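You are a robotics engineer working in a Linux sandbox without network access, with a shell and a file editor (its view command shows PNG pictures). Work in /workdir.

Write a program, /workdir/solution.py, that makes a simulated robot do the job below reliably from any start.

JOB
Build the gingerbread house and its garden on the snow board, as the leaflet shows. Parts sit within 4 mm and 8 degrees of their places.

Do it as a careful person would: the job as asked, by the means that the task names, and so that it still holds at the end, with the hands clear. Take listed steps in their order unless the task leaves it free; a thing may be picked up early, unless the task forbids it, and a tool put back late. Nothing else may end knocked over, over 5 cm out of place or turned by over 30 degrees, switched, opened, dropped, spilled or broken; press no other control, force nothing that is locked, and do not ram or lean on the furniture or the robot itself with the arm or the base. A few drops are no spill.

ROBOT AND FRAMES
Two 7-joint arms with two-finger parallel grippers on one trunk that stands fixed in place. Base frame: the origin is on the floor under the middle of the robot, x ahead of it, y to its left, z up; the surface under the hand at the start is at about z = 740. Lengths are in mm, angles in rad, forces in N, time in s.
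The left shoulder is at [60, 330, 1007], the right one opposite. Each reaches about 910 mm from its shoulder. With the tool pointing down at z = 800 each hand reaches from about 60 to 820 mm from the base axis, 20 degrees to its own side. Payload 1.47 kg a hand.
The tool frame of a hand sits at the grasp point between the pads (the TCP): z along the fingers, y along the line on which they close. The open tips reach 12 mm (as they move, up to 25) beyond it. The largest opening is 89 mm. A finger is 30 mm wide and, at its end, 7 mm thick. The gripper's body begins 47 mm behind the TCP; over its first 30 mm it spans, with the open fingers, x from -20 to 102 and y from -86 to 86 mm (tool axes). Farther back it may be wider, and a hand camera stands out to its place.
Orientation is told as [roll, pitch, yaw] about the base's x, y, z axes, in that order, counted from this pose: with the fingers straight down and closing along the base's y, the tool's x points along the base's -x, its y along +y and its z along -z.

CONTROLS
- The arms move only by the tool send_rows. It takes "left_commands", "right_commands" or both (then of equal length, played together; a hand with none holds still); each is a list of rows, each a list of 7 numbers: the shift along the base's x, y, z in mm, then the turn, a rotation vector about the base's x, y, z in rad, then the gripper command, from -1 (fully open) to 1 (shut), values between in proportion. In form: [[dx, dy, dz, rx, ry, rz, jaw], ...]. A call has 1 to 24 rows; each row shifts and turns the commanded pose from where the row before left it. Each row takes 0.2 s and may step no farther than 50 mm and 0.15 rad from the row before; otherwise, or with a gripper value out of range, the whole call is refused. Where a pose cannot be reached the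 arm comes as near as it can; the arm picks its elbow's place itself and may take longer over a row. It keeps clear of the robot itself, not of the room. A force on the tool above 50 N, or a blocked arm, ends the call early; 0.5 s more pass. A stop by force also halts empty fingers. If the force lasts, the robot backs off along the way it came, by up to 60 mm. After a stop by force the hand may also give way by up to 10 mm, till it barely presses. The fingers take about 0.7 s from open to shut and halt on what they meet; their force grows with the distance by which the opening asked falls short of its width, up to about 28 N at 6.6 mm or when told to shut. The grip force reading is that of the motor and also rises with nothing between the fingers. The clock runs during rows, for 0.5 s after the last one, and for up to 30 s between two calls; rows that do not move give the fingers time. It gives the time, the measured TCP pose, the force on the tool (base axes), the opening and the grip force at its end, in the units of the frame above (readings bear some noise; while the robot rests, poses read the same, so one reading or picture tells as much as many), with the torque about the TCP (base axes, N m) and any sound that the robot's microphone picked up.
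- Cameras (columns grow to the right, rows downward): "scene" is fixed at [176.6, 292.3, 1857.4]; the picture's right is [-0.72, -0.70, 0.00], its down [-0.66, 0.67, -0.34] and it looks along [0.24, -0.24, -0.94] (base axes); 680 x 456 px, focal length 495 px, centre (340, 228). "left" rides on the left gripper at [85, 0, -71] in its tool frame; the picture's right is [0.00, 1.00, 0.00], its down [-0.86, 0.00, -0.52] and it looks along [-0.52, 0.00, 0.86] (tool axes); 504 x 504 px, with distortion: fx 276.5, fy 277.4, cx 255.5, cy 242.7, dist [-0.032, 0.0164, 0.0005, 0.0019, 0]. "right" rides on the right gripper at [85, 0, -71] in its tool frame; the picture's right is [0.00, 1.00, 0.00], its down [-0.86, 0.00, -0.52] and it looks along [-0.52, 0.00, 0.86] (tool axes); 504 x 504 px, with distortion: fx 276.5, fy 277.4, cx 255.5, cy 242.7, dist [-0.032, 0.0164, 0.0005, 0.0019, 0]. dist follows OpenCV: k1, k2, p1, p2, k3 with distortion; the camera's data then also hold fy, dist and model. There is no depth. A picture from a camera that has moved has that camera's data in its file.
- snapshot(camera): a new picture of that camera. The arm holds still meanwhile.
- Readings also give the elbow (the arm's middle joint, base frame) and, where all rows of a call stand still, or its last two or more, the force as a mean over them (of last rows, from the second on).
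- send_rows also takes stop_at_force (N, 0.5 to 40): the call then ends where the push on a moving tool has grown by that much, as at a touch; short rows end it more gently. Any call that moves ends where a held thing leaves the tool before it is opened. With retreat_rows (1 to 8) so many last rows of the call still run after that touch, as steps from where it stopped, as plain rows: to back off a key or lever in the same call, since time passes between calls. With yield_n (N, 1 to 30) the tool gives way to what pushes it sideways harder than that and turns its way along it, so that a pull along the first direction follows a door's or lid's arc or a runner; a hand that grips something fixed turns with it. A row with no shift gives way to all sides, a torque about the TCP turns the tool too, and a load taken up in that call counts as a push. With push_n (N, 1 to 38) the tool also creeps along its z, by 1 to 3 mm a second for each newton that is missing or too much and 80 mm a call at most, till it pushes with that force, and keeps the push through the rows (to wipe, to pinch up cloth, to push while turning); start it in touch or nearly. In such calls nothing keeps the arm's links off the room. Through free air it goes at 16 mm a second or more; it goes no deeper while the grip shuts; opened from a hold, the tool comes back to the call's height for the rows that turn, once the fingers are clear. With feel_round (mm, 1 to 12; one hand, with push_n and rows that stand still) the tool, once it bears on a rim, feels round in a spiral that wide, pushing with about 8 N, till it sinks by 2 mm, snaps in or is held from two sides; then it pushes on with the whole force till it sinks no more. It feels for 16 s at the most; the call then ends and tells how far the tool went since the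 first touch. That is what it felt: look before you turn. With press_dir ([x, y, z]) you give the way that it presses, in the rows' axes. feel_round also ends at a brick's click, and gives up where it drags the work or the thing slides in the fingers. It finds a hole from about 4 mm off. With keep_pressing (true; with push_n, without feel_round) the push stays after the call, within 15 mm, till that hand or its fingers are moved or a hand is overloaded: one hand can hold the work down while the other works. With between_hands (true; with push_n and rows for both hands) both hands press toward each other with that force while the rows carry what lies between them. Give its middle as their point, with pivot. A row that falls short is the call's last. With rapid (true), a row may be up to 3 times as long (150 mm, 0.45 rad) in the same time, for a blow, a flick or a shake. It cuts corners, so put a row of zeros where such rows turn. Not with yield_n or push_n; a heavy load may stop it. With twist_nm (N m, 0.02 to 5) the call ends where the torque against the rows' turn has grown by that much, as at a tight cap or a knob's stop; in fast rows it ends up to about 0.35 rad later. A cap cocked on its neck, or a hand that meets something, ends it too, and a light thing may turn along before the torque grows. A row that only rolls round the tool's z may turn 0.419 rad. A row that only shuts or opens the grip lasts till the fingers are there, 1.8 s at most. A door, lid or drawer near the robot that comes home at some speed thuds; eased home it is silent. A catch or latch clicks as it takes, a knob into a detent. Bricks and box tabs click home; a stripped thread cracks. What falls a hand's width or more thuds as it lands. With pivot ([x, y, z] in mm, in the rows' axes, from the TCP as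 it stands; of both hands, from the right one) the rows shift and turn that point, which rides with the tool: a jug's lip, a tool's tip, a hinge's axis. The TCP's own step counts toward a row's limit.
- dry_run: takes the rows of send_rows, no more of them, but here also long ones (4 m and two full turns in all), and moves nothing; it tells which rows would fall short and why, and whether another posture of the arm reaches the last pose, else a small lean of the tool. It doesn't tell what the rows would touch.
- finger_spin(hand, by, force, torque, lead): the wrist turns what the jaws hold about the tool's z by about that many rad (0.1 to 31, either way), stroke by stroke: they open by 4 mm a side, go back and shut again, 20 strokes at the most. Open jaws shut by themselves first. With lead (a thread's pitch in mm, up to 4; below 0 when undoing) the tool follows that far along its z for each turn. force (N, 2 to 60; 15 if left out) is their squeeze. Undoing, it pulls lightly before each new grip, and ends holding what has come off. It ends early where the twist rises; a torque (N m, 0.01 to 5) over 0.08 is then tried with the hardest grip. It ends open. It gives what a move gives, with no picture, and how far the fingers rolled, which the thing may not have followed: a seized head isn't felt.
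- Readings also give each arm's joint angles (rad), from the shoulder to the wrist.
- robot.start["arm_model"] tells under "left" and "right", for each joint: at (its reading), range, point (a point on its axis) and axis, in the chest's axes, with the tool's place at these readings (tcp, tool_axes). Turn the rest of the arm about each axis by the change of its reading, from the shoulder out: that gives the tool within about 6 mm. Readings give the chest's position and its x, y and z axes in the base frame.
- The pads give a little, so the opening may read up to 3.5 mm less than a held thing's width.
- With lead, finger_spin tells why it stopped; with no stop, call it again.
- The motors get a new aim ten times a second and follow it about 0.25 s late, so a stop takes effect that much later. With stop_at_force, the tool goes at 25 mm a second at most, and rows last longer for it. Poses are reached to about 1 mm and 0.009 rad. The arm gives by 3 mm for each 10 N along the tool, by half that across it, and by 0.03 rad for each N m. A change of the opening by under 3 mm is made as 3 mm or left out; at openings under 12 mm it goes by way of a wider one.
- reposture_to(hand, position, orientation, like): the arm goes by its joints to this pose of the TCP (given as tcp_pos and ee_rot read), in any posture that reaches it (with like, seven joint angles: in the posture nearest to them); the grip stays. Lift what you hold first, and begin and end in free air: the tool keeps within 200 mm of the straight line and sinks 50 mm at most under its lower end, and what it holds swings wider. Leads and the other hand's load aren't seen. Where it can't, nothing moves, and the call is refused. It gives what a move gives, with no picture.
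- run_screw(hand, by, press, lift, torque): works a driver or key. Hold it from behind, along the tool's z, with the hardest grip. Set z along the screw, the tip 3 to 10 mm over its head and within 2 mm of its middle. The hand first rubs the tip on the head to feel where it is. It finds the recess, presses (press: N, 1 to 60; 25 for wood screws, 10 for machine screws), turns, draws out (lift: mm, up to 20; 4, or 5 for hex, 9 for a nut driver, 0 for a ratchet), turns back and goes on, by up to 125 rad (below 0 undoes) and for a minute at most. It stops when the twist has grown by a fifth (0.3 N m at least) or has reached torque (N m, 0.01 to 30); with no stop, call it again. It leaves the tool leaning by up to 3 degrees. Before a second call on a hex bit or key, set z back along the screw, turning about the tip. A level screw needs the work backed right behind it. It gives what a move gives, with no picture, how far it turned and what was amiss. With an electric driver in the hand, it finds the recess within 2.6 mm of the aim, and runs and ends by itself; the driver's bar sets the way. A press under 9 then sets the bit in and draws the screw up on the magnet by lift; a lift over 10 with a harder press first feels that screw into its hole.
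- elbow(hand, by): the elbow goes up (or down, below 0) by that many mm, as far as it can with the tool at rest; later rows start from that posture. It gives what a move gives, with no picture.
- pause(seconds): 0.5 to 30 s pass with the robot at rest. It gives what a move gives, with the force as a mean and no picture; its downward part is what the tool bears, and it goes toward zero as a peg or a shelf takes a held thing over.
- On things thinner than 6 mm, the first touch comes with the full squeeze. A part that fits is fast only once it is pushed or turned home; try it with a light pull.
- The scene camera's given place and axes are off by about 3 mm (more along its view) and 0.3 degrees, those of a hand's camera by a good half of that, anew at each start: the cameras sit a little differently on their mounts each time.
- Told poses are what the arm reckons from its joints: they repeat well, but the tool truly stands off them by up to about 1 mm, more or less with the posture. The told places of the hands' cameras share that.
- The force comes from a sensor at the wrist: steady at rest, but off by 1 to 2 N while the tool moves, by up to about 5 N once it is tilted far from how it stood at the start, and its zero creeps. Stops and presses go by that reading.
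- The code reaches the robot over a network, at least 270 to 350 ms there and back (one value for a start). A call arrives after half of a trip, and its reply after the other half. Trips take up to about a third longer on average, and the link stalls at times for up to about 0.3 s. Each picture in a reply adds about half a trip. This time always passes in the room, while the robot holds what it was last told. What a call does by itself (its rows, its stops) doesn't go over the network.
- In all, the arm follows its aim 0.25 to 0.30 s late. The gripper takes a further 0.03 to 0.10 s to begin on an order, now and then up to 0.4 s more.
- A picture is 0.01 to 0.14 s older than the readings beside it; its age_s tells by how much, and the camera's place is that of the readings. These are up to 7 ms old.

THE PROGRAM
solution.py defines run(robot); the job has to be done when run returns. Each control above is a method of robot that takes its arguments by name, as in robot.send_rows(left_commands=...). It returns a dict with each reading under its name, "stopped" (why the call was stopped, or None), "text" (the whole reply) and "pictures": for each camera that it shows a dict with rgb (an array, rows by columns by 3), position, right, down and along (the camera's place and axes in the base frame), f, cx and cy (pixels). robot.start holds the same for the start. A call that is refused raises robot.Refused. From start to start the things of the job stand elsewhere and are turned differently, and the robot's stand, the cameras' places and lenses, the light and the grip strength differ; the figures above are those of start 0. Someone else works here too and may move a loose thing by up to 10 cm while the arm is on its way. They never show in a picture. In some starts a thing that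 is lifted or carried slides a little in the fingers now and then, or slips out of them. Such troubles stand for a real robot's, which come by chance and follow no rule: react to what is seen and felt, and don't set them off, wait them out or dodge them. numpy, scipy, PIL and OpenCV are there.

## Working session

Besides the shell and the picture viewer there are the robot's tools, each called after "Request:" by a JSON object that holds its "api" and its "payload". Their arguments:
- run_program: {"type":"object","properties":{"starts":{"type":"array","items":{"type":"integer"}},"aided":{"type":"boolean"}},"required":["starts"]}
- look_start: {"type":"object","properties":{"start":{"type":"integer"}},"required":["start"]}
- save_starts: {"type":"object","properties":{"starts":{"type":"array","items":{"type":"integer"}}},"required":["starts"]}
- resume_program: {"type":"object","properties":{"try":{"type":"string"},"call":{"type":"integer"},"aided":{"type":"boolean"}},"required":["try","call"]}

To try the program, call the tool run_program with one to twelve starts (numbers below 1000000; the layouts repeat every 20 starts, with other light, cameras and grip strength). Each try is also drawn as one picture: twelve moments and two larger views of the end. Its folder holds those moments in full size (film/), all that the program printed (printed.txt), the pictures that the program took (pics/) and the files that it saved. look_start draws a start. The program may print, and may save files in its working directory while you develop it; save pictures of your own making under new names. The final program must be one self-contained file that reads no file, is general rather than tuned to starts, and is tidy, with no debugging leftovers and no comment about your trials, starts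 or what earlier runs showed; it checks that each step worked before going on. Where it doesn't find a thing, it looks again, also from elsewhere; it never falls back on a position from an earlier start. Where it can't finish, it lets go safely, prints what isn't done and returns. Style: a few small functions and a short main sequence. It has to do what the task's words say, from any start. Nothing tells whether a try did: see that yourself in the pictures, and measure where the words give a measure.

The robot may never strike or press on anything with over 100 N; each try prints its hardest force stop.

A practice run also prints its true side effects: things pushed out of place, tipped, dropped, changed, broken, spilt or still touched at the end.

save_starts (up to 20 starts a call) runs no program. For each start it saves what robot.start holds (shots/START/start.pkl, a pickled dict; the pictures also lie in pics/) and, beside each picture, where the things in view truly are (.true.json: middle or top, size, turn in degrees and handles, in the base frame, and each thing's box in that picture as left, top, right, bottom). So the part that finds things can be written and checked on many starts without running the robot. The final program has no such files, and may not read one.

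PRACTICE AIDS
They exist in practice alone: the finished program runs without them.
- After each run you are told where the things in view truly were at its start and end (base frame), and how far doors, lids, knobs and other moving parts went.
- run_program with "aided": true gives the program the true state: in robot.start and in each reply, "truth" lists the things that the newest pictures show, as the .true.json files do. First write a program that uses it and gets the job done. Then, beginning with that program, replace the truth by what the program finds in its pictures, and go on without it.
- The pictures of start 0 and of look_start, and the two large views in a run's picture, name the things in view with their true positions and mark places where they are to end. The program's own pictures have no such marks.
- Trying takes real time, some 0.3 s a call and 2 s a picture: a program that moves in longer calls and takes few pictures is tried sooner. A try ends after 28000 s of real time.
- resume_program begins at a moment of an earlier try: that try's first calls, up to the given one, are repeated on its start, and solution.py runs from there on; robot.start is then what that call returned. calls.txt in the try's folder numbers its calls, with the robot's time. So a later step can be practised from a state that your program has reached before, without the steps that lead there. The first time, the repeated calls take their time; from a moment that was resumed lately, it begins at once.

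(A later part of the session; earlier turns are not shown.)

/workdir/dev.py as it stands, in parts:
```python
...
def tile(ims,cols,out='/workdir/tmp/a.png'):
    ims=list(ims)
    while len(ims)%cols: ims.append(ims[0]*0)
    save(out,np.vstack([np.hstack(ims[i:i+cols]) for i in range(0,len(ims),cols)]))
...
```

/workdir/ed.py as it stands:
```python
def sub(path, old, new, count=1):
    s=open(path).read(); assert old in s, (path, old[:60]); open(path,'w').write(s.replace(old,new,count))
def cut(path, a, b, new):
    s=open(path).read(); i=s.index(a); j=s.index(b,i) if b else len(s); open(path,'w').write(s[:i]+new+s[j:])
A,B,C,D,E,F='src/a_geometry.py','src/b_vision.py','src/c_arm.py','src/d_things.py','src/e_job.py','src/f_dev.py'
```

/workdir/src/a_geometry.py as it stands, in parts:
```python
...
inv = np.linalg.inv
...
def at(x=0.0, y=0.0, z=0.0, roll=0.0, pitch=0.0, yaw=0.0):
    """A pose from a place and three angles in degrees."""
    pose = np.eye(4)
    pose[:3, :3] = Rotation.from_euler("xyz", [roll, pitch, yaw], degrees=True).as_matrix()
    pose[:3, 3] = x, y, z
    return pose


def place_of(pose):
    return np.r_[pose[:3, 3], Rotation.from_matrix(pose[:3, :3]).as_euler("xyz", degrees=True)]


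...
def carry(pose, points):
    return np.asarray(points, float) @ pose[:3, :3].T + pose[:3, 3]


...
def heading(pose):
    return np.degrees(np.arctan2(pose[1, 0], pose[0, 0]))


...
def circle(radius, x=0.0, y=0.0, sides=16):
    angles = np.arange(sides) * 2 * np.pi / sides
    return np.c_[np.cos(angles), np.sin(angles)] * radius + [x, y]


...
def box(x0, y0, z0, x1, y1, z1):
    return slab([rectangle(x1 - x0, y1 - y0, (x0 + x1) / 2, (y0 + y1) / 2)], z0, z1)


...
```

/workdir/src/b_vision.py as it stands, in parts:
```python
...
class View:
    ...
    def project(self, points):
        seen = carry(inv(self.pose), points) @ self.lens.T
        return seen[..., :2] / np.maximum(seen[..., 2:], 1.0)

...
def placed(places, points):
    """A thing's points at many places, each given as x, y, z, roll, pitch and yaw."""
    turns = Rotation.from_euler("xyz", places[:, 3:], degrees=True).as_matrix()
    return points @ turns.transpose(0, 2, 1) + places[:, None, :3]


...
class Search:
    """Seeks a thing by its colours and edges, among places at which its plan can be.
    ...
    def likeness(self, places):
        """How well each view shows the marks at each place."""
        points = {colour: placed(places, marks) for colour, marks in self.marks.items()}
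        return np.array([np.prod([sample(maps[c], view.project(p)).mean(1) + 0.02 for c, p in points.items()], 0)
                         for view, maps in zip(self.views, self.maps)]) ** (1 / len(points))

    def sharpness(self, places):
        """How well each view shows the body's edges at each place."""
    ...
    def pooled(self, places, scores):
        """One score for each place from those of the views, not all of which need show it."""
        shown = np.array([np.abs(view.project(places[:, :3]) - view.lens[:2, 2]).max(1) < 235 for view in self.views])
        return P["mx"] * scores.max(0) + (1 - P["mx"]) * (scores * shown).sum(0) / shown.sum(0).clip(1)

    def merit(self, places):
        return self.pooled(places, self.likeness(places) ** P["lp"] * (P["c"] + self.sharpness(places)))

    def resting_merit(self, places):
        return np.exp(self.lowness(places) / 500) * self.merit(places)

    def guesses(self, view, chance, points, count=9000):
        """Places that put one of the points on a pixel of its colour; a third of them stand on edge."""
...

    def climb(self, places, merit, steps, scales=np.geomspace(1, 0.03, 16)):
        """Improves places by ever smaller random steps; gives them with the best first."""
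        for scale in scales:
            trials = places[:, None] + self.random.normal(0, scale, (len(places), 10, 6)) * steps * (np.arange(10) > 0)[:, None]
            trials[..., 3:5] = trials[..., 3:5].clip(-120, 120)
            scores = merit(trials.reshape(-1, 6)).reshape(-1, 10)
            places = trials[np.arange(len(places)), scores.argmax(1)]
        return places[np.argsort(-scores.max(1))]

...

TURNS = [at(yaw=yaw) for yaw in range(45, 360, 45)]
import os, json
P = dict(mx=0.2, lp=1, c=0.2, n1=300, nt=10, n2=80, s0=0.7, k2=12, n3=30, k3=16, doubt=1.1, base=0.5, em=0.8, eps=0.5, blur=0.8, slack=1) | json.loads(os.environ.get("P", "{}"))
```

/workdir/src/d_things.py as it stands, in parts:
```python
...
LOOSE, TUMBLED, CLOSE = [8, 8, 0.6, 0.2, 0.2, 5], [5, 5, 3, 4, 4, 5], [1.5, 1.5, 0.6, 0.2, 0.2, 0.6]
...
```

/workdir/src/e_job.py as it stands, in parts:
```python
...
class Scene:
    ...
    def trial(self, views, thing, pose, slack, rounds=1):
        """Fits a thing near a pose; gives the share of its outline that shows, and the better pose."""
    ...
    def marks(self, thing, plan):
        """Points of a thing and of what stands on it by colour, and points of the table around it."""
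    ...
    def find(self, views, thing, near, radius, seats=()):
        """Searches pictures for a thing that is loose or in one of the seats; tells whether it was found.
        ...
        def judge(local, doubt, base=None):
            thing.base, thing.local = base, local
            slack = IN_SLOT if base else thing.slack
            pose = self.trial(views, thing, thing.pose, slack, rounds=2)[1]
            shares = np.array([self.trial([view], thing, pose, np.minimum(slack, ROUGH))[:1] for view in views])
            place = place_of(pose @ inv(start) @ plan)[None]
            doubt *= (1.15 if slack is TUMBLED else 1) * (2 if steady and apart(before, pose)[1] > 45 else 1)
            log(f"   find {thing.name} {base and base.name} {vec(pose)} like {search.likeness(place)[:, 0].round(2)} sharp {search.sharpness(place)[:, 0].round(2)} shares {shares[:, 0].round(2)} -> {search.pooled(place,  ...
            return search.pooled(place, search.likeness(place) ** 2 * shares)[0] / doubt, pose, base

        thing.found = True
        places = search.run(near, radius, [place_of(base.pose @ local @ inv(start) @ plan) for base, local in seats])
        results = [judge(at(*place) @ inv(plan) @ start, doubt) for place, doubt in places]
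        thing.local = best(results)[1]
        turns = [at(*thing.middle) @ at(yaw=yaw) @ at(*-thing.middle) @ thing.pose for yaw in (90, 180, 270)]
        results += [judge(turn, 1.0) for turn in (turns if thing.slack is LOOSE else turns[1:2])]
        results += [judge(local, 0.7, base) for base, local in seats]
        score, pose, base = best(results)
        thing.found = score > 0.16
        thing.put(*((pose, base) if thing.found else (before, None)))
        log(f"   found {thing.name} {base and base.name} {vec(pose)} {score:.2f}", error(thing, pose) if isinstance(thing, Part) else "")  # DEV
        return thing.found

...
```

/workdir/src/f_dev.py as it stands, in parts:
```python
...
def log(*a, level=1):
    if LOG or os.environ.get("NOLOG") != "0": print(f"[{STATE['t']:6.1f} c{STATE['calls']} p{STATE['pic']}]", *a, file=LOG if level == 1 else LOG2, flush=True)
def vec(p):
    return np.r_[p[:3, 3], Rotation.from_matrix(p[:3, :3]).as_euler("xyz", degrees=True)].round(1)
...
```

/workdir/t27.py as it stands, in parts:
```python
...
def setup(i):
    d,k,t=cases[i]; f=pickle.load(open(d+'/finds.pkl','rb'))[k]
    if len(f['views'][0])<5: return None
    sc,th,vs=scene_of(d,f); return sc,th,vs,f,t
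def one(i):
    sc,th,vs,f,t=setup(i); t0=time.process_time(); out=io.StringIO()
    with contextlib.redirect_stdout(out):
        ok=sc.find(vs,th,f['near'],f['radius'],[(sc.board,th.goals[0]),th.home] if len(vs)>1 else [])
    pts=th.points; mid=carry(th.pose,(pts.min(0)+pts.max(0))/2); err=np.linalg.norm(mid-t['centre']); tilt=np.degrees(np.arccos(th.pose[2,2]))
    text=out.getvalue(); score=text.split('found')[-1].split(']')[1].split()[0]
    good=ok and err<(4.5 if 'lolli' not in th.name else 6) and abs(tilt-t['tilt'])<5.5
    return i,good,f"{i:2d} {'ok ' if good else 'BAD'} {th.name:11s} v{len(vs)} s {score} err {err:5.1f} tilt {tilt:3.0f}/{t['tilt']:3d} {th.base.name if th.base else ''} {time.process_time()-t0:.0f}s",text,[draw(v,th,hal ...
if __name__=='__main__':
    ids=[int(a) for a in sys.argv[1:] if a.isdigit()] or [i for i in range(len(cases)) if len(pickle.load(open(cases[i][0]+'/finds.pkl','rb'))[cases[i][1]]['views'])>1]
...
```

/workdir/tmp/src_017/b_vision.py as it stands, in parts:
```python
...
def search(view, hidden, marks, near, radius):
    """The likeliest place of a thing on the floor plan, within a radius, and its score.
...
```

```bash
cd /workdir && export OMP_NUM_THREADS=1; python3 t27.py v 22 32 37 48 53 21 | sed 's/  */ /g; s/\[ /[/g; s/ \]/]/g; s/find [a-z]* \(wall \|tree \)\?//' | cut -c1-190
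```

```text
 None [645.6 386.2 814.4 -94.3 72.1 -176.2] like [0.29 0.59 0.8] sharp [0.04 0.04 0.16] shares [0.02 0.25 0.5] -> 0.15 true: [-2.7 -21.2 -5.3] yaw -81 tilt 21/91
 None [669.7 278.8 795.6 98.5 -68.2 -168.3] like [0.4 0.61 0.72] sharp [0.04 0.12 0.11] shares [0.42 0.41 0.49] -> 0.15 true: [33.9 -6.1 -16.4] yaw -89 tilt 21/93
 None [625.1 348.4 863.6 151.4 34.2 71.9] like [0.3 0.54 0.73] sharp [0.09 0.08 0.1] shares [0.48 0.27 0.29] -> 0.09 true: [5.2 -7. -17.8] yaw 31 tilt 21/137
 None [673.7 298.7 766.8 34.3 -29.4 -95.5] like [0.34 0.59 0.69] sharp [0.05 0.09 0.06] shares [0.32 0.34 0.31] -> 0.10 true: [10.2 -1.1 3.4] yaw 18 tilt 21/44
 None [638.1 385.7 793. 97.5 79.1 21.4] like [0.41 0.78 0.84] sharp [0.08 0.15 0.19] shares [0.11 0.6 0.7] -> 0.26 true: [-33.4 -12.4 -6.9] yaw 82 tilt 21/91
 None [659.7 267.9 794. 105.8 -73.5 176.] like [0.39 0.66 0.81] sharp [0.08 0.11 0.13] shares [0.55 0.38 0.48] -> 0.17 true: [34.9 -4.4 -11.8] yaw -73 tilt 21/94
 None [670.8 273. 750.4 17.3 -54.7 -93.] like [0.35 0.77 0.76] sharp [0.06 0.15 0.1] shares [0.16 0.53 0.3] -> 0.16 true: [31.3 -12.8 20.3] yaw 16 tilt 21/57
 None [642.5 337.4 844.1 169.3 25.9 97.4] like [0.34 0.76 0.75] sharp [0.03 0.15 0.11] shares [0.09 0.63 0.29] -> 0.17 true: [-3.3 -14.1 -43.3] yaw 6 tilt 21/152
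 None [664.6 254.1 790.4 98.8 76.4 -158.8] like [0.34 0.65 0.69] sharp [0.03 0.06 0.09] shares [0.16 0.35 0.4] -> 0.12 true: [-30.1 21.5 4.3] yaw 82 tilt 21/92
 snow board [550.7 38.7 748.7 -0.1 -0.4 -89.4] like [0.14 0.14 0.14] sharp [0.02 0.14 0.01] shares [0.1 0.02 0.03] -> 0.00 true: [-277.2 65.9 -0.] yaw 13 tilt 6/0
 rack [655.8 329.5 746.9 3.4 -0. -74.9] like [0.28 0.56 0.66] sharp [0.04 0.05 0.09] shares [0.11 0.17 0.36] -> 0.13 true: [1.8 -17.4 9.] yaw -2 tilt 21/3
 found gable None [638.1 385.7 793. 97.5 79.1 21.4] 0.26 true: [-33.4 -12.4 -6.9] yaw 82 tilt 21/91
22 BAD gable v3 s 0.26 err 36.3 tilt 91/ 21 4s
 None [431.3 -316.3 791.8 -175.7 -63. -94.2] like [0.74 0.74 0.76] sharp [0.13 0.11 0.3] shares [0.37 0.38 0.86] -> 0.30 true: [-2.5 0.6 -6.3] yaw 4 tilt 18/117
 None [431.3 -316.4 792. 175.8 62.6 85.8] like [0.72 0.7 0.7] sharp [0.12 0.11 0.3] shares [0.41 0.36 0.85] -> 0.26 true: [2.6 -0.6 -6.4] yaw 4 tilt 18/117
 None [432.4 -336.3 755.7 -1.9 2.6 89.4] like [0.8 0.72 0.77] sharp [0.12 0.08 0.26] shares [0.38 0.41 0.86] -> 0.31 true: [1.2 0.6 -3.1] yaw 1 tilt 18/3
 None [440.3 -330.4 758.6 27.3 -4.1 -90.] like [0.72 0.5 0.48] sharp [0.01 0.01 0.06] shares [0.5 0.27 0.28] -> 0.14 true: [5.2 1.4 -4.5] yaw 0 tilt 18/28
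 None [432.4 -342.7 748.3 -2. 17.8 88.3] like [0.86 0.76 0.77] sharp [0.2 0.15 0.27] shares [0.84 0.84 0.88] -> 0.44 true: [-1.4 0.5 5.4] yaw 2 tilt 18/18
 None [432.3 -343.4 747.9 1.9 -18.7 -91.7] like [0.84 0.75 0.65] sharp [0.2 0.15 0.28] shares [0.84 0.81 0.88] -> 0.39 true: [1.4 -0.5 6.] yaw 2 tilt 18/19
 None [431.9 -313.9 784.5 171.5 69.5 81.] like [0.78 0.75 0.71] sharp [0.15 0.11 0.31] shares [0.51 0.42 0.84] -> 0.27 true: [-2.8 -0.8 -7.1] yaw 9 tilt 18/110
 None [432.1 -311.5 778.3 -170.2 -76.1 -100.3] like [0.71 0.69 0.76] sharp [0.17 0.12 0.3] shares [0.44 0.5 0.87] -> 0.28 true: [7. 0.7 -6.] yaw 10 tilt 18/104
 None [432.3 -326.4 747.2 1.1 14.4 -89.2] like [0.73 0.72 0.71] sharp [0.07 0.01 0.19] shares [0.4 0.27 0.81] -> 0.25 true: [-0.9 -0.7 6.2] yaw -1 tilt 18/14
 snow board [413.2 -107.1 747.2 1. -0.1 -88.6] like [0.14 0.14 0.14] sharp [0.08 0.02 0.03] shares [0. 0. 0.6] -> 0.01 true: [-226.1 1. 0.7] yaw -0 tilt 0/1
 garden rack [428.5 -332.8 747.2 -3.3 0.1 -90.2] like [0.77 0.76 0.56] sharp [0.1 0.11 0.15] shares [0.29 0.52 0.86] -> 0.37 true: [1.1 0.6 5.4] yaw 0 tilt 18/3
 found lower tree None [432.4 -342.7 748.3 -2. 17.8 88.3] 0.44 true: [-1.4 0.5 5.4] yaw 2 tilt 18/18
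32 BAD lower tree v3 s 0.44 err 5.6 tilt 18/ 18 4s
 None [416.4 -47.8 761.2 58.1 3.3 -33.2] like [0.79 0.85 0.75] sharp [0.15 0.33 0.03] shares [0.52 0.71 0.41] -> 0.34 true: [1.4 9.6 -0.4] yaw 5 tilt 42/58
 None [416.2 -48.9 761. 76.6 -5.9 -32.5] like [0.71 0.85 0.58] sharp [0.1 0.25 0.02] shares [0.42 0.61 0.41] -> 0.26 true: [4.9 19.7 -6.2] yaw 5 tilt 42/77
 None [415.5 -48. 758.5 48.6 -0.6 -29.2] like [0.86 0.88 0.8] sharp [0.17 0.35 0.11] shares [0.77 0.84 0.61] -> 0.44 true: [2.2 6.2 2.1] yaw 1 tilt 42/49
 None [417.3 -45.8 764.4 69.6 15.5 -38.] like [0.73 0.86 0.63] sharp [0.09 0.36 0.01] shares [0.34 0.69 0.26] -> 0.25 true: [-0.8 13. -2.3] yaw 10 tilt 42/70
 None [391.4 -95.3 757.9 47.3 -1.2 149.1] like [0.52 0.62 0.49] sharp [0. 0. 0.] shares [0.18 0.24 0.29] -> 0.06 true: [1.6 0.9 7.8] yaw 3 tilt 42/47
 snow board [410.8 -108.8 759.9 -0.1 0.1 1.3] like [0.33 0.33 0.28] sharp [0. 0. 0.] shares [0. 0.15 0.16] -> 0.02 true: [-3.9 39.8 -6.8] yaw -29 tilt 42/0
 garden rack [512.5 -334.3 745.4 -0.3 -0.3 -89.7] like [0.25 0.2 0.14] sharp [0.04 0.07 0.37] shares [0. 0.2 1.] -> 0.02 true: [-265.6 -105.4 8.3] yaw 62 tilt 42/0
 found upper tree None [415.5 -48. 758.5 48.6 -0.6 -29.2] 0.44 true: [2.2 6.2 2.1] yaw 1 tilt 42/49
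37 BAD upper tree v3 s 0.44 err 6.9 tilt 49/ 42 3s
 None [660.2 -229.2 760.5 89.9 -0. 86.1] like [0.61 0.66 0.66] sharp [0.14 0.22 0.05] shares [0.76 0.66 0.66] -> 0.29 true: [-13.3 4.4 -0.3] yaw -0 tilt 73/90
 None [664.5 -345.6 756.2 2.1 -0.4 87.] like [0.69 0.67 0.66] sharp [0.12 0.13 0.16] shares [0.48 0.34 0.4] -> 0.17 true: [102.4 -10.9 -13.6] yaw -1 tilt 73/2
 None [655.1 -310.6 787.5 -90.1 88.9 175.8] like [0.65 0.68 0.69] sharp [0.17 0.18 0.22] shares [0.29 0.69 0.52] -> 0.22 true: [22.1 21.6 -90.3] yaw -90 tilt 73/90
 None [676.2 -337.2 797.3 163.3 1.5 -91.6] like [0.67 0.69 0.67] sharp [0.05 0.11 0.07] shares [0.21 0.54 0.27] -> 0.16 true: [-92.5 -12.1 10.6] yaw -2 tilt 73/163
 None [657.2 -241.5 765.1 78.5 2.3 85.6] like [0.59 0.68 0.68] sharp [0.29 0.34 0.18] shares [0.95 0.63 0.53] -> 0.24 true: [-0.7 -4.9 1.5] yaw 0 tilt 73/78
 None [652.1 -354.4 799.8 176.7 47.1 -96.9] like [0.66 0.69 0.69] sharp [0.12 0.26 0.22] shares [0.27 0.72 0.37] -> 0.19 true: [-51.5 -21.6 83.5] yaw 3 tilt 73/133
 None [665.9 -346.6 754.2 -0.5 -0.5 86.8] like [0.69 0.67 0.67] sharp [0.11 0.09 0.19] shares [0.49 0.26 0.48] -> 0.16 true: [103.3 -9.5 -12.1] yaw -1 tilt 73/1
 None [666.6 -320.7 790.8 175.5 80.1 83.3] like [0.69 0.66 0.66] sharp [0.08 0.06 0.21] shares [0.47 0.24 0.52] -> 0.15 true: [38.8 10.9 -93.6] yaw 3 tilt 73/100
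 None [677.4 -241.8 760.6 89.9 -0. 177.6] like [0.62 0.65 0.63] sharp [0. 0.02 0.03] shares [0.32 0.08 0.2] -> 0.09 true: [-3.7 4.4 -24.] yaw 88 tilt 73/90
 None [703.6 -231.9 760.6 89.9 -0. -93.5] like [0.63 0.64 0.62] sharp [0.02 0.05 0.04] shares [0.61 0.41 0.38] -> 0.19 true: [13.4 4.4 -0.2] yaw -1 tilt 73/90
 None [689.4 -199.1 760.6 89.9 -0. -3.3] like [0.62 0.66 0.6] sharp [0.09 0.03 0.07] shares [0.76 0.67 0.3] -> 0.24 true: [-5.8 4.3 23.3] yaw 89 tilt 73/90
 snow board [424.5 56.6 747.8 -0.5 0.1 -73.1] like [0.02 0.09 0.14] sharp [0. 0.01 0.01] shares [0. 0.13 0.05] -> 0.00 true: [362.3 157.5 -2.6] yaw -21 tilt 73/1
 garden rack [666.7 -243.4 746.2 3.1 -0.3 -93.7] like [0.69 0.69 0.69] sharp [0.18 0.03 0.04] shares [0.35 0.7 0.52] -> 0.38 true: [-0.2 15.3 -4.] yaw -0 tilt 73/3
 found fence garden rack [666.7 -243.4 746.2 3.1 -0.3 -93.7] 0.38 true: [-0.2 15.3 -4.] yaw -0 tilt 73/3
48 BAD fence v3 s 0.38 err 15.8 tilt 3/ 73 garden rack 4s
 None [456.6 -168.6 761. 90. -0.1 3.7] like [0.71 0.82 0.71] sharp [0.25 0.4 0.19] shares [0.36 0.72 0.36] -> 0.32 true: [-3.3 11. -3.8] yaw 86 tilt 69/90
 None [468.1 -225. 761.2 89.9 -0. -172.9] like [0.8 0.76 0.71] sharp [0.29 0.14 0.2] shares [0.57 0.32 0.48] -> 0.28 true: [9.3 10.8 1.4] yaw 83 tilt 69/90
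 None [459.8 -168.2 765.3 90.6 23.1 1.] like [0.68 0.82 0.69] sharp [0.31 0.42 0.21] shares [0.57 0.61 0.44] -> 0.25 true: [-7.5 4.3 -3.4] yaw 89 tilt 69/91
 None [463. -224.8 760.7 80.3 -25.3 -170.4] like [0.71 0.81 0.7] sharp [0.31 0.42 0.13] shares [0.71 0.87 0.37] -> 0.33 true: [7.4 3.6 1.8] yaw 80 tilt 69/81
 None [464.2 -169.4 765.6 82.8 -26.4 -0.1] like [0.75 0.7 0.75] sharp [0.26 0.29 0.25] shares [0.74 0.6 0.49] -> 0.30 true: [-5.4 6.5 -3.3] yaw -90 tilt 69/84
 snow board [376.2 101.8 746.9 -0.3 0.2 178.8] like [0.02 0.06 0.13] sharp [0. 0. 0.01] shares [0. 0. 0.07] -> 0.00 true: [-84.9 295. -3.6] yaw -89 tilt 69/0
 garden rack [455.4 -203.5 746.8 -1.5 -0.1 -90.] like [0.64 0.61 0.58] sharp [0. 0.05 0.09] shares [0.26 0.13 0.67] -> 0.21 true: [-8.4 -1.1 -4.8] yaw 0 tilt 69/2
 found door None [463. -224.8 760.7 80.3 -25.3 -170.4] 0.33 true: [7.4 3.6 1.8] yaw 80 tilt 69/81
53 BAD door v3 s 0.33 err 8.4 tilt 81/ 69 3s
 None [562.1 409.2 753.3 -0.1 -5.6 -106.4] like [0.65 0.61 0.61] sharp [0.26 0.22 0.35] shares [0.66 0.83 0.8] -> 0.26 true: [-0. 0. -0.2] yaw -1 tilt 6/6
 None [585.2 414.5 762.1 22.9 -2. -105.1] like [0.63 0.51 0.57] sharp [0.29 0.08 0.2] shares [0.59 0.33 0.45] -> 0.15 true: [8.9 -11.1 -3.] yaw -2 tilt 6/23
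 None [589.8 403.8 808.7 -151.3 0.3 73.5] like [0.53 0.55 0.6] sharp [0.05 0.32 0.14] shares [0.31 0.66 0.54] -> 0.15 true: [0.4 -12.3 6.] yaw -0 tilt 6/151
 None [590.7 399.8 782.6 114.5 0.5 -108.7] like [0.63 0.62 0.65] sharp [0.01 0.11 0.06] shares [0.45 0.54 0.35] -> 0.16 true: [-2.7 12.9 -2.7] yaw 2 tilt 6/115
 None [562.1 409.2 752.6 -0.2 -5.9 -106.5] like [0.65 0.61 0.61] sharp [0.26 0.21 0.34] shares [0.64 0.85 0.78] -> 0.24 true: [0.2 -0.1 0.6] yaw -1 tilt 6/6
 None [568.1 401.4 767.2 11.7 -21.9 -109.7] like [0.72 0.53 0.58] sharp [0.19 0.14 0.35] shares [0.47 0.41 0.75] -> 0.17 true: [-1.7 -4.6 -10.9] yaw 3 tilt 6/25
 None [563.6 413.5 813.3 -179.4 3.6 73.8] like [0.64 0.56 0.62] sharp [0.17 0.24 0.32] shares [0.63 0.81 0.8] -> 0.22 true: [0.3 0.2 0.3] yaw -1 tilt 6/176
 None [564.3 415.8 812. -180. -6.7 -106.6] like [0.55 0.61 0.66] sharp [0.2 0.19 0.31] shares [0.62 0.79 0.71] -> 0.22 true: [0.6 0.2 -0.7] yaw -0 tilt 6/173
 None [562.2 409.5 754. 0.1 4.9 73.7] like [0.59 0.59 0.62] sharp [0.25 0.2 0.38] shares [0.64 0.81 0.85] -> 0.25 true: [0.1 -0.1 -0.9] yaw -1 tilt 6/5
 snow board [495.9 50.2 760. 1.4 -0.2 5.6] like [0.23 0.27 0.21] sharp [0. 0. 0.01] shares [0.21 0. 0.39] -> 0.02 true: [102. 354. -16.3] yaw 67 tilt 6/1
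 wall rack [563.9 412.7 746.7 -0. -0.2 -106.5] like [0.56 0.62 0.57] sharp [0.22 0.17 0.33] shares [0.71 0.55 0.84] -> 0.35 true: [1.1 -0.7 6.3] yaw -1 tilt 6/0
 found side wall wall rack [563.9 412.7 746.7 -0. -0.2 -106.5] 0.35 true: [1.1 -0.7 6.3] yaw -1 tilt 6/0
21 BAD side wall v3 s 0.35 err 6.4 tilt 0/ 6 wall rack 4s
0 of 6 scores [] time 3.7
```

View /workdir/tmp/a.png

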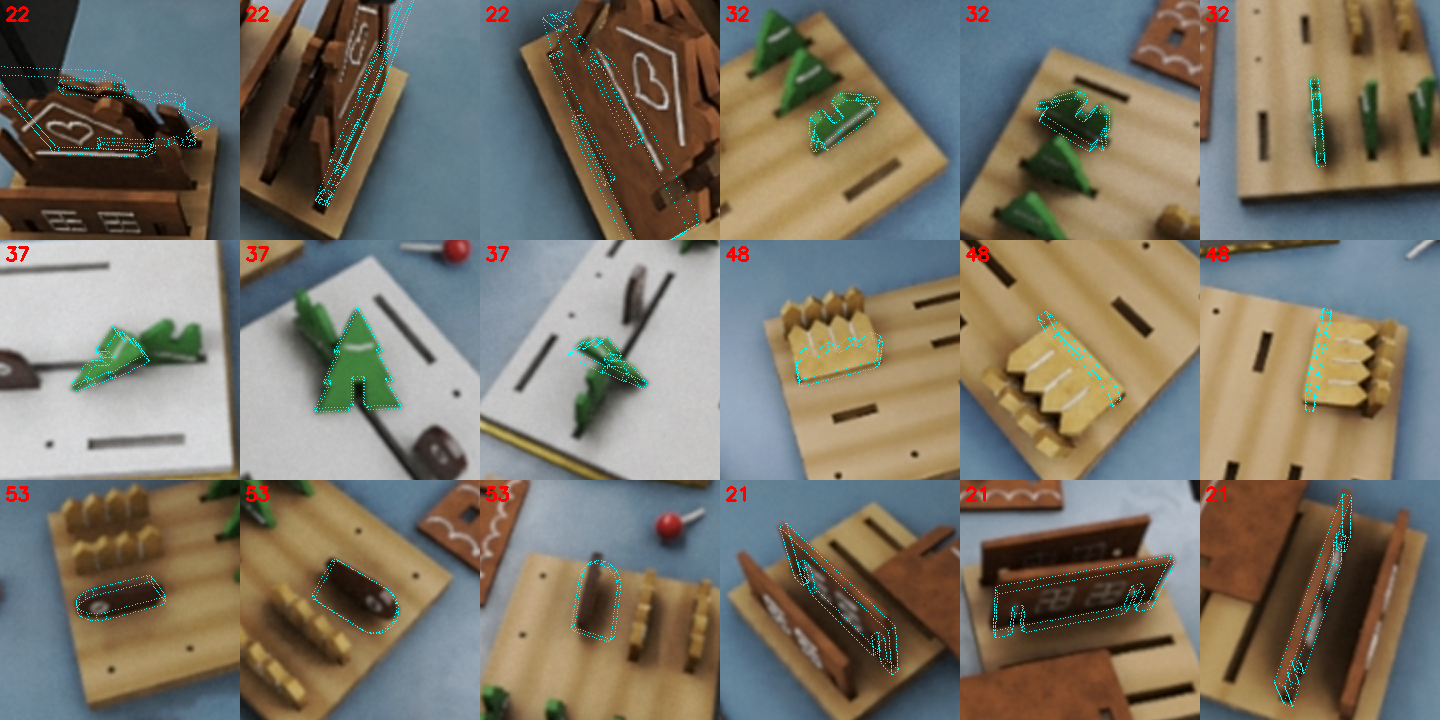

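```bash
cd /workdir && export OMP_NUM_THREADS=1; cat > tmp/e2.py <<'EOF'
import sys; sys.path.insert(0,'/workdir')
from ed import *
cut(B,'    def climb(self','TURNS =','''    def climb(self, places, merit, steps, scales):
        """Improves places by ever smaller random steps; gives them with the best first."""
        for scale in scales:
            trials = places[:, None] + self.random.normal(0, scale, (len(places), 10, 6)) * steps * (np.arange(10) > 0)[:, None]
            trials[..., 3:5] = trials[..., 3:5].clip(-120, 120)
            scores = merit(trials.reshape(-1, 6)).reshape(-1, 10)
            places = trials[np.arange(len(places)), scores.argmax(1)]
        return places[np.argsort(-scores.max(1))]

    def distinct(self, places, count, gap):
        """The first few places that differ by a gap from those before them."""
        points, chosen = placed(places, self.body[0, ::10]), [0]
        for index in range(len(places)):
            if len(chosen) < count and np.linalg.norm(points[chosen] - points[index], axis=2).mean(1).min() > gap:
                chosen.append(index)
        return places[chosen]

    def run(self, near, radius, hints):
        """A few different likely places within a radius or near hints, and how doubtful they are for not having settled."""
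        places = [self.guesses(view, maps[colour], points) for view, maps in zip(self.views, self.maps)
                  for colour, points in self.marks.items() if colour != "blue"]
        places = np.vstack([[*near, self.height, 0, 0, 0], *(p[np.hypot(*(p[:, :2] - near).T) < radius][:P["n0"]] for p in places)])
        size = np.ptp(self.marks["blue"], axis=0).max() / 7
        steps = np.array([size, size, size * self.sway.any() / 2, *(15 * self.sway), 17])
        places = self.climb(places[np.argsort(-self.resting_merit(places))[:P["n1"]]], self.resting_merit, steps, [1, 0.8, 0.6, 0.5, 0.4])
        turned = [place_of(at(*place) @ at(yaw=yaw)) for place in self.distinct(places, P["nt"], size) for yaw in range(45, 360, 45)]
        places = self.climb(np.vstack([self.distinct(places, P["n2"], size / 2), turned, *hints]), self.merit, steps, np.geomspace(P["s0"], 0.15, P["k2"]))
        places = self.climb(self.distinct(places, P["n3"], size / 3), self.merit, steps, np.geomspace(0.3, 0.03, P["k3"]))
        likely = self.distinct(places, 4, size)
        if not self.sway.any():
            return [(place, 1.0) for place in likely]
        scales = np.geomspace(1, 0.03, 16)
        settled = self.climb(likely, self.lowness, [0, 0, 0, *(8 * self.sway), 0], scales)
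        return [*((place, 1.0) for place in self.climb(settled, self.resting_merit, [size, size, 0, 0, 0, 10], scales)),
                *((place, P["doubt"]) for place in likely)]


''')
sub(B,'''TURNS = [at(yaw=yaw) for yaw in range(45, 360, 45)]\n''','')
sub(B,'slack=1)','slack=1, n0=3000, seat=0.8, sp=0.5, shp=0.5)')
sub(E,'''        places = search.run(near, radius, [place_of(base.pose @ local @ inv(start) @ plan) for base, local in seats])
''','''        hints = [place_of(base.pose @ local @ at(-pitch / 4, 0, abs(pitch) / 4, roll, pitch) @ inv(start) @ plan)
                 for base, local in seats for roll in (-20, 0, 20) for pitch in (-70, -45, -20, 0, 20, 45, 70)]
        places = search.run(near, radius, hints)
''')
sub(E,'''            log(f"   find {thing.name}''','''            score = search.pooled(place, search.likeness(place) ** 2 * shares ** P["shp"] * (3 * search.sharpness(place)) ** P["sp"])[0] / doubt
            log(f"   find {thing.name}''')
sub(E,'''{search.pooled(place, search.likeness(place) ** 2 * shares)[0] / doubt:.2f}''','{score:.2f}')
sub(E,'''            return search.pooled(place, search.likeness(place) ** 2 * shares)[0] / doubt, pose, base''','            return score, pose, base')
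sub(E,'judge(local, 0.7, base)','judge(local, P["seat"], base)')
sub('t27.py',"err=np.linalg.norm(mid-t['centre']);","w=carry(at(yaw=-t['yaw'])@th.pose,pts); w0=carry(th.pose,pts); errs=[np.linalg.norm(m-t['centre']) for m in (mid,carry(at(yaw=t['yaw']),(w.min(0)+w.max(0))/2),(w0.min(0)+w0.max(0))/2)]; err=errs[1];")
sub('t27.py',"err {err:5.1f}","err {np.round(errs,1)}")
EOF
python3 tmp/e2.py; python3 t27.py 32 33 37 48 41 50 51 28 11 15 46 31 35 38; time python3 t27.py
```

```text
32 BAD lower tree  v3 s 0.36 err [6. 9. 9.] tilt  18/ 18  5s
33 BAD lower tree  v3 s 0.36 err [4.9 8.2 8.2] tilt  21/ 21  5s
37 BAD upper tree  v3 s 0.42 err [ 7.2  7.1 11.6] tilt  49/ 42  4s
48 BAD fence       v3 s 0.25 err [6.3 6.3 6.4] tilt  80/ 73  4s
41 ok  lower tree  v3 s 0.53 err [0.5 0.7 0.8] tilt 120/117  5s
50 ok  lower tree  v3 s 0.60 err [2.2 2.2 3.7] tilt 118/118  5s
51 ok  upper tree  v3 s 0.44 err [1.5 3.5 5.1] tilt  40/ 39  4s
28 ok  lower tree  v3 s 0.60 err [1.  2.7 5.6] tilt 101/100  4s
11 ok  side wall   v3 s 0.53 err [2.2 2.2 2.2] tilt 109/110  4s
15 ok  gable       v3 s 0.34 err [ 1.2  0.8 18.2] tilt  54/ 53  5s
46 BAD lower tree  v3 s 0.26 err [3.  4.6 4.5] tilt  13/ 15  4s
31 BAD lower tree  v3 s 0.35 err [4.2 6.5 6.5] tilt  15/ 15  4s
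35 ok  upper tree  v3 s 0.34 err [3.3 2.8 2.8] tilt 112/114  4s
38 ok  upper tree  v3 s 0.21 err [3.5 3.8 3.9] tilt  37/ 39  4s
8 of 14 scores [0.21, 0.34, 0.34, 0.44, 0.53, 0.53, 0.6, 0.6] time 4.4
 1 BAD door        v2 s 0.29 err [8.3 7.4 7.3] tilt 107/ 90  2s
17 BAD side wall   v3 s 0.18 err [72.7 72.7 72.7] tilt  92/  6  4s
21 BAD side wall   v3 s 0.31 err [6.4 6.4 6.4] tilt   0/  6 wall rack 4s
22 BAD gable       v3 s 0.16 err [54.8 47.9 48.3] tilt 104/ 21  4s
31 BAD lower tree  v3 s 0.35 err [4.2 6.5 6.5] tilt  15/ 15  4s
32 BAD lower tree  v3 s 0.36 err [6. 9. 9.] tilt  18/ 18  5s
33 BAD lower tree  v3 s 0.36 err [4.9 8.2 8.2] tilt  21/ 21  4s
37 BAD upper tree  v3 s 0.42 err [ 7.2  7.1 11.6] tilt  49/ 42  4s
46 BAD lower tree  v3 s 0.26 err [3.  4.6 4.5] tilt  13/ 15  4s
48 BAD fence       v3 s 0.25 err [6.3 6.3 6.4] tilt  80/ 73  4s
53 BAD door        v3 s 0.43 err [12.1 11.8 11.8] tilt  90/ 69  4s
56 BAD door        v3 s 0.22 err [1.3 1.7 2.2] tilt  96/ 90  4s
38 of 50 scores [0.19, 0.21, 0.23, 0.25, 0.26, 0.29, 0.3, 0.31] time 4.1
real	1m53.554s
user	3m33.022s
sys	0m6.929s
```

```bash
cd /workdir && export OMP_NUM_THREADS=1; cat > t29.py <<'EOF'
# zoomed overlays of finder results: python3 t29.py half case...
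from t27 import *
half=int(sys.argv[1]); ims=[]
for i in map(int,sys.argv[2:]):
    sc,th,vs,f,t=setup(i); sc.find(vs,th,f['near'],f['radius'],[(sc.board,th.goals[0]),th.home])
    for v in (vs*3)[:3]:
        K=6; im=cv2.resize(v.rgb.astype(np.uint8),None,fx=K,fy=K,interpolation=cv2.INTER_CUBIC)
        for u in v.project(carry(th.pose,th.points)): cv2.circle(im,(int(u[0]*K+K/2),int(u[1]*K+K/2)),1,(0,255,255),-1)
        u=v.project(np.array(t['centre'])); cv2.circle(im,(int(u[0]*K+K/2),int(u[1]*K+K/2)),4,(255,0,0),-1)
        u=v.project(th.middle); cv2.circle(im,(int(u[0]*K+K/2),int(u[1]*K+K/2)),4,(255,255,0),-1)
        c=np.clip(v.project(th.middle),half,503-half).astype(int)*K
        ims.append(cv2.resize(up(im[c[1]-K*half:c[1]+K*half,c[0]-K*half:c[0]+K*half]),(400,400),interpolation=cv2.INTER_AREA))
tile(ims,3)
EOF
python3 t29.py 36 32 48 37
```

```text
   found lower tree None [ 432.4 -343.   747.9   -2.    17.7   88.2] 0.36 true: [-1.3  0.5  5.8] yaw 2 tilt 18/18
   found fence None [ 657.3 -240.8  767.    80.    -0.9   85.1] 0.25 true: [-1.1 -6.1  1.2] yaw 1 tilt 73/80
   found upper tree None [415.7 -48.3 758.6  49.2  -0.7 -29.5] 0.42 true: [2.1 6.6 1.8] yaw 1 tilt 42/49
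```

View /workdir/tmp/a.png

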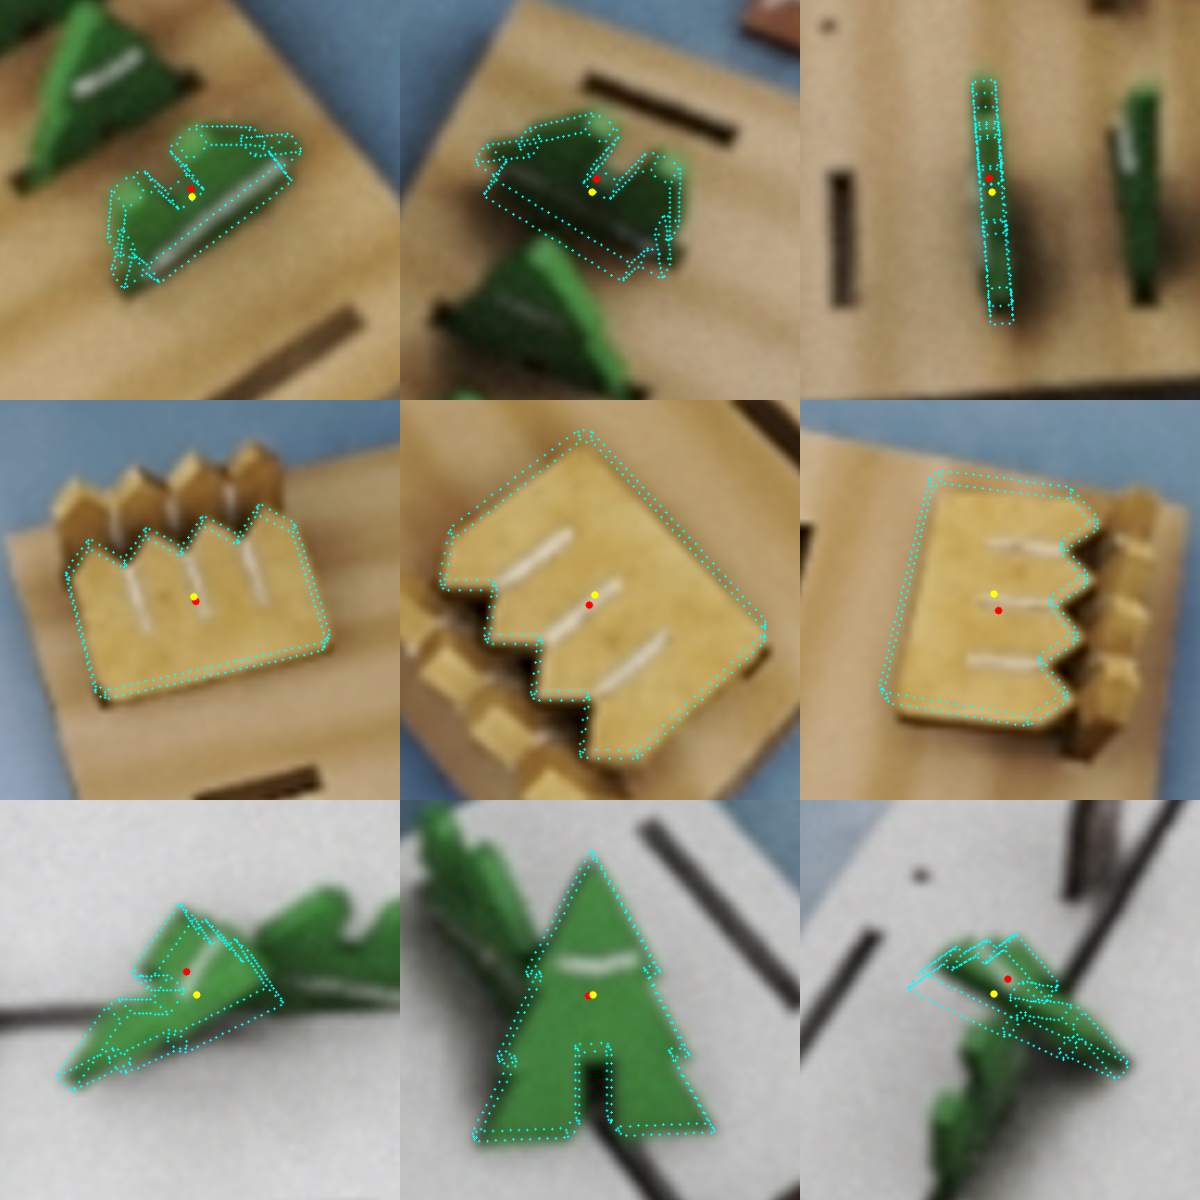

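```bash
cd /workdir && export OMP_NUM_THREADS=1; cat > t30.py <<'EOF'
# merit at found pose vs. best pose with the true centre/tilt/yaw; saves true poses
from t27 import *
class Stop(Exception): pass
def search_of(sc,th,vs,f):
    run=Search.run; box={}
    def grab(s,*a): box['s']=s; raise Stop
    Search.run=grab
    try: sc.find(vs,th,f['near'],f['radius'],[])
    except Stop: pass
    Search.run=run; start=th.lying; plan=at(*carry(start,th.points).mean(0))
    return box['s'],inv(start)@plan
def true_pose(i):
    sc,th,vs,f,t=setup(i); s,M=search_of(sc,th,vs,f); mid=(th.points.min(0)+th.points.max(0))/2
    poses=[]
    for a in range(0,360,3):
      for tilt in (t['tilt'],):
        R=at(yaw=-a)@at(roll=tilt)@at(yaw=a)
        yaws=[t['yaw']-heading(R)+k for k in (0,180)] if np.hypot(*R[:2,0])>0.2 else range(0,360,6)
        for y in yaws: poses.append(at(*t['centre'],yaw=y)@R@at(*-mid))
    pl=np.array([place_of(p@M) for p in poses]); m=s.merit(pl); k=m.argmax()
    fine=s.climb(np.array([pl[k]]*8),s.merit,np.array([3,3,3,4,4,4]),np.geomspace(0.5,0.05,16))[0]
    th.base=None; th.found=True; fit_=sc.trial(vs,th,poses[k],TUMBLED,rounds=2)[1]
    return i,poses[k],f"{i} {th.name} true merit {m[k]:.3f} like {s.likeness(pl[k][None])[:,0].round(2)} sharp {s.sharpness(pl[k][None])[:,0].round(2)} climbed {s.merit(fine[None])[0]:.3f} by {vec(inv(poses[k]@at(*mid))@at(*fine)@inv(M)@at(*mid))} fit by {vec(inv(poses[k]@at(*mid))@fit_@at(*mid))}"
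if __name__=='__main__':
    for i,p,line in multiprocessing.Pool(2).map(true_pose,[int(a) for a in sys.argv[1:]],1): print(line)
EOF
python3 t30.py 1 17 21 22 31 32 33 37 46 48 53 56 41 15| sed 's/  */ /g; s/\[ /[/g; s/ \]/]/g'
```

```text
1 door true merit 0.275 like [0.63 0.62] sharp [0.27 0.2] climbed 0.290 by [0.5 -0.6 0.4 -0.8 0. -2.4] fit by [0. -0.7 0.6 -1.7 0.9 -2.4]
17 side wall true merit 0.171 like [0.49 0.52 0.63] sharp [0.1 0. 0.15] climbed 0.190 by [-1.1 0. -2.7 2.3 3.8 -1.8] fit by [-1.2 1.1 -1.2 -0.1 1.6 0.9]
21 side wall true merit 0.305 like [0.64 0.61 0.6] sharp [0.27 0.21 0.37] climbed 0.310 by [0.4 0.4 0.9 0.6 -0.2 0.4] fit by [-0.1 0. -0.5 -0.8 0.1 0.5]
22 gable true merit 0.194 like [0.34 0.56 0.67] sharp [0.03 0.16 0.19] climbed 0.227 by [-1. 1.4 -3.7 3.9 0.7 0.6] fit by [-1.3 -0.4 -2. 1.2 1. 0.7]
31 lower tree true merit 0.316 like [0.83 0.77 0.72] sharp [0.19 0.19 0.25] climbed 0.332 by [1.6 -0.3 -0.9 0.7 -1.6 -1.9] fit by [1.1 -0.5 -4.1 -0.6 -0.3 -0.5]
32 lower tree true merit 0.324 like [0.84 0.78 0.77] sharp [0.18 0.17 0.25] climbed 0.351 by [1.7 -0.5 -2. -0.1 -1.3 -0.8] fit by [1.4 -0.4 -5.6 0.8 0.3 -1.2]
33 lower tree true merit 0.319 like [0.85 0.79 0.79] sharp [0.19 0.14 0.22] climbed 0.339 by [2.6 0.3 -3.7 3.6 -2.1 -0.4] fit by [1.8 -0. -4.8 3.3 0.7 0.9]
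37 upper tree true merit 0.341 like [0.76 0.87 0.72] sharp [0.12 0.29 0.19] climbed 0.379 by [-1.5 -1.6 -2.6 0.4 -0.6 4.4] fit by [-2.3 -2.4 -3. 0.1 -1.4 1.5]
46 lower tree true merit 0.239 like [0.85 0.84 0.64] sharp [0.11 0.13 0.04] climbed 0.257 by [0.9 -0.7 -1.4 -0.3 0.1 3.] fit by [1.5 -1.2 2.3 0.6 2.3 -0.3]
48 fence true merit 0.329 like [0.6 0.67 0.67] sharp [0.3 0.36 0.21] climbed 0.223 by [0.3 -2.8 -3.1 41.5 4.8 -8.] fit by [0.2 -1.2 -1.8 -0.4 1.5 -4.4]
53 door true merit 0.315 like [0.71 0.78 0.7] sharp [0.29 0.16 0.23] climbed 0.339 by [2.2 0.5 -0.3 -0.1 -2.8 1.6] fit by [1.9 -0. -0.6 -1. -1.6 0.4]
56 door true merit 0.263 like [0.62 0.55 0.42] sharp [0.29 0.32 0.19] climbed 0.089 by [-0.4 -2.2 1.5 44.7 3.7 4.2] fit by [-2.9 -1. 0.2 2.6 -1.1 -1.9]
41 lower tree true merit 0.405 like [0.95 0.93 0.78] sharp [0.34 0.11 0.23] climbed 0.264 by [-1.1 4.5 4.9 -33.6 -8.4 3.2] fit by [0.1 -0.8 0. -3.8 0.4 -1.7]
15 gable true merit 0.348 like [0.75 0.6 0.76] sharp [0.22 0.27 0.33] climbed 0.354 by [-0. 0. 0.5 -0.1 0.4 -0.] fit by [-0.5 0. 1.1 0.7 0.1 -0.2]
```

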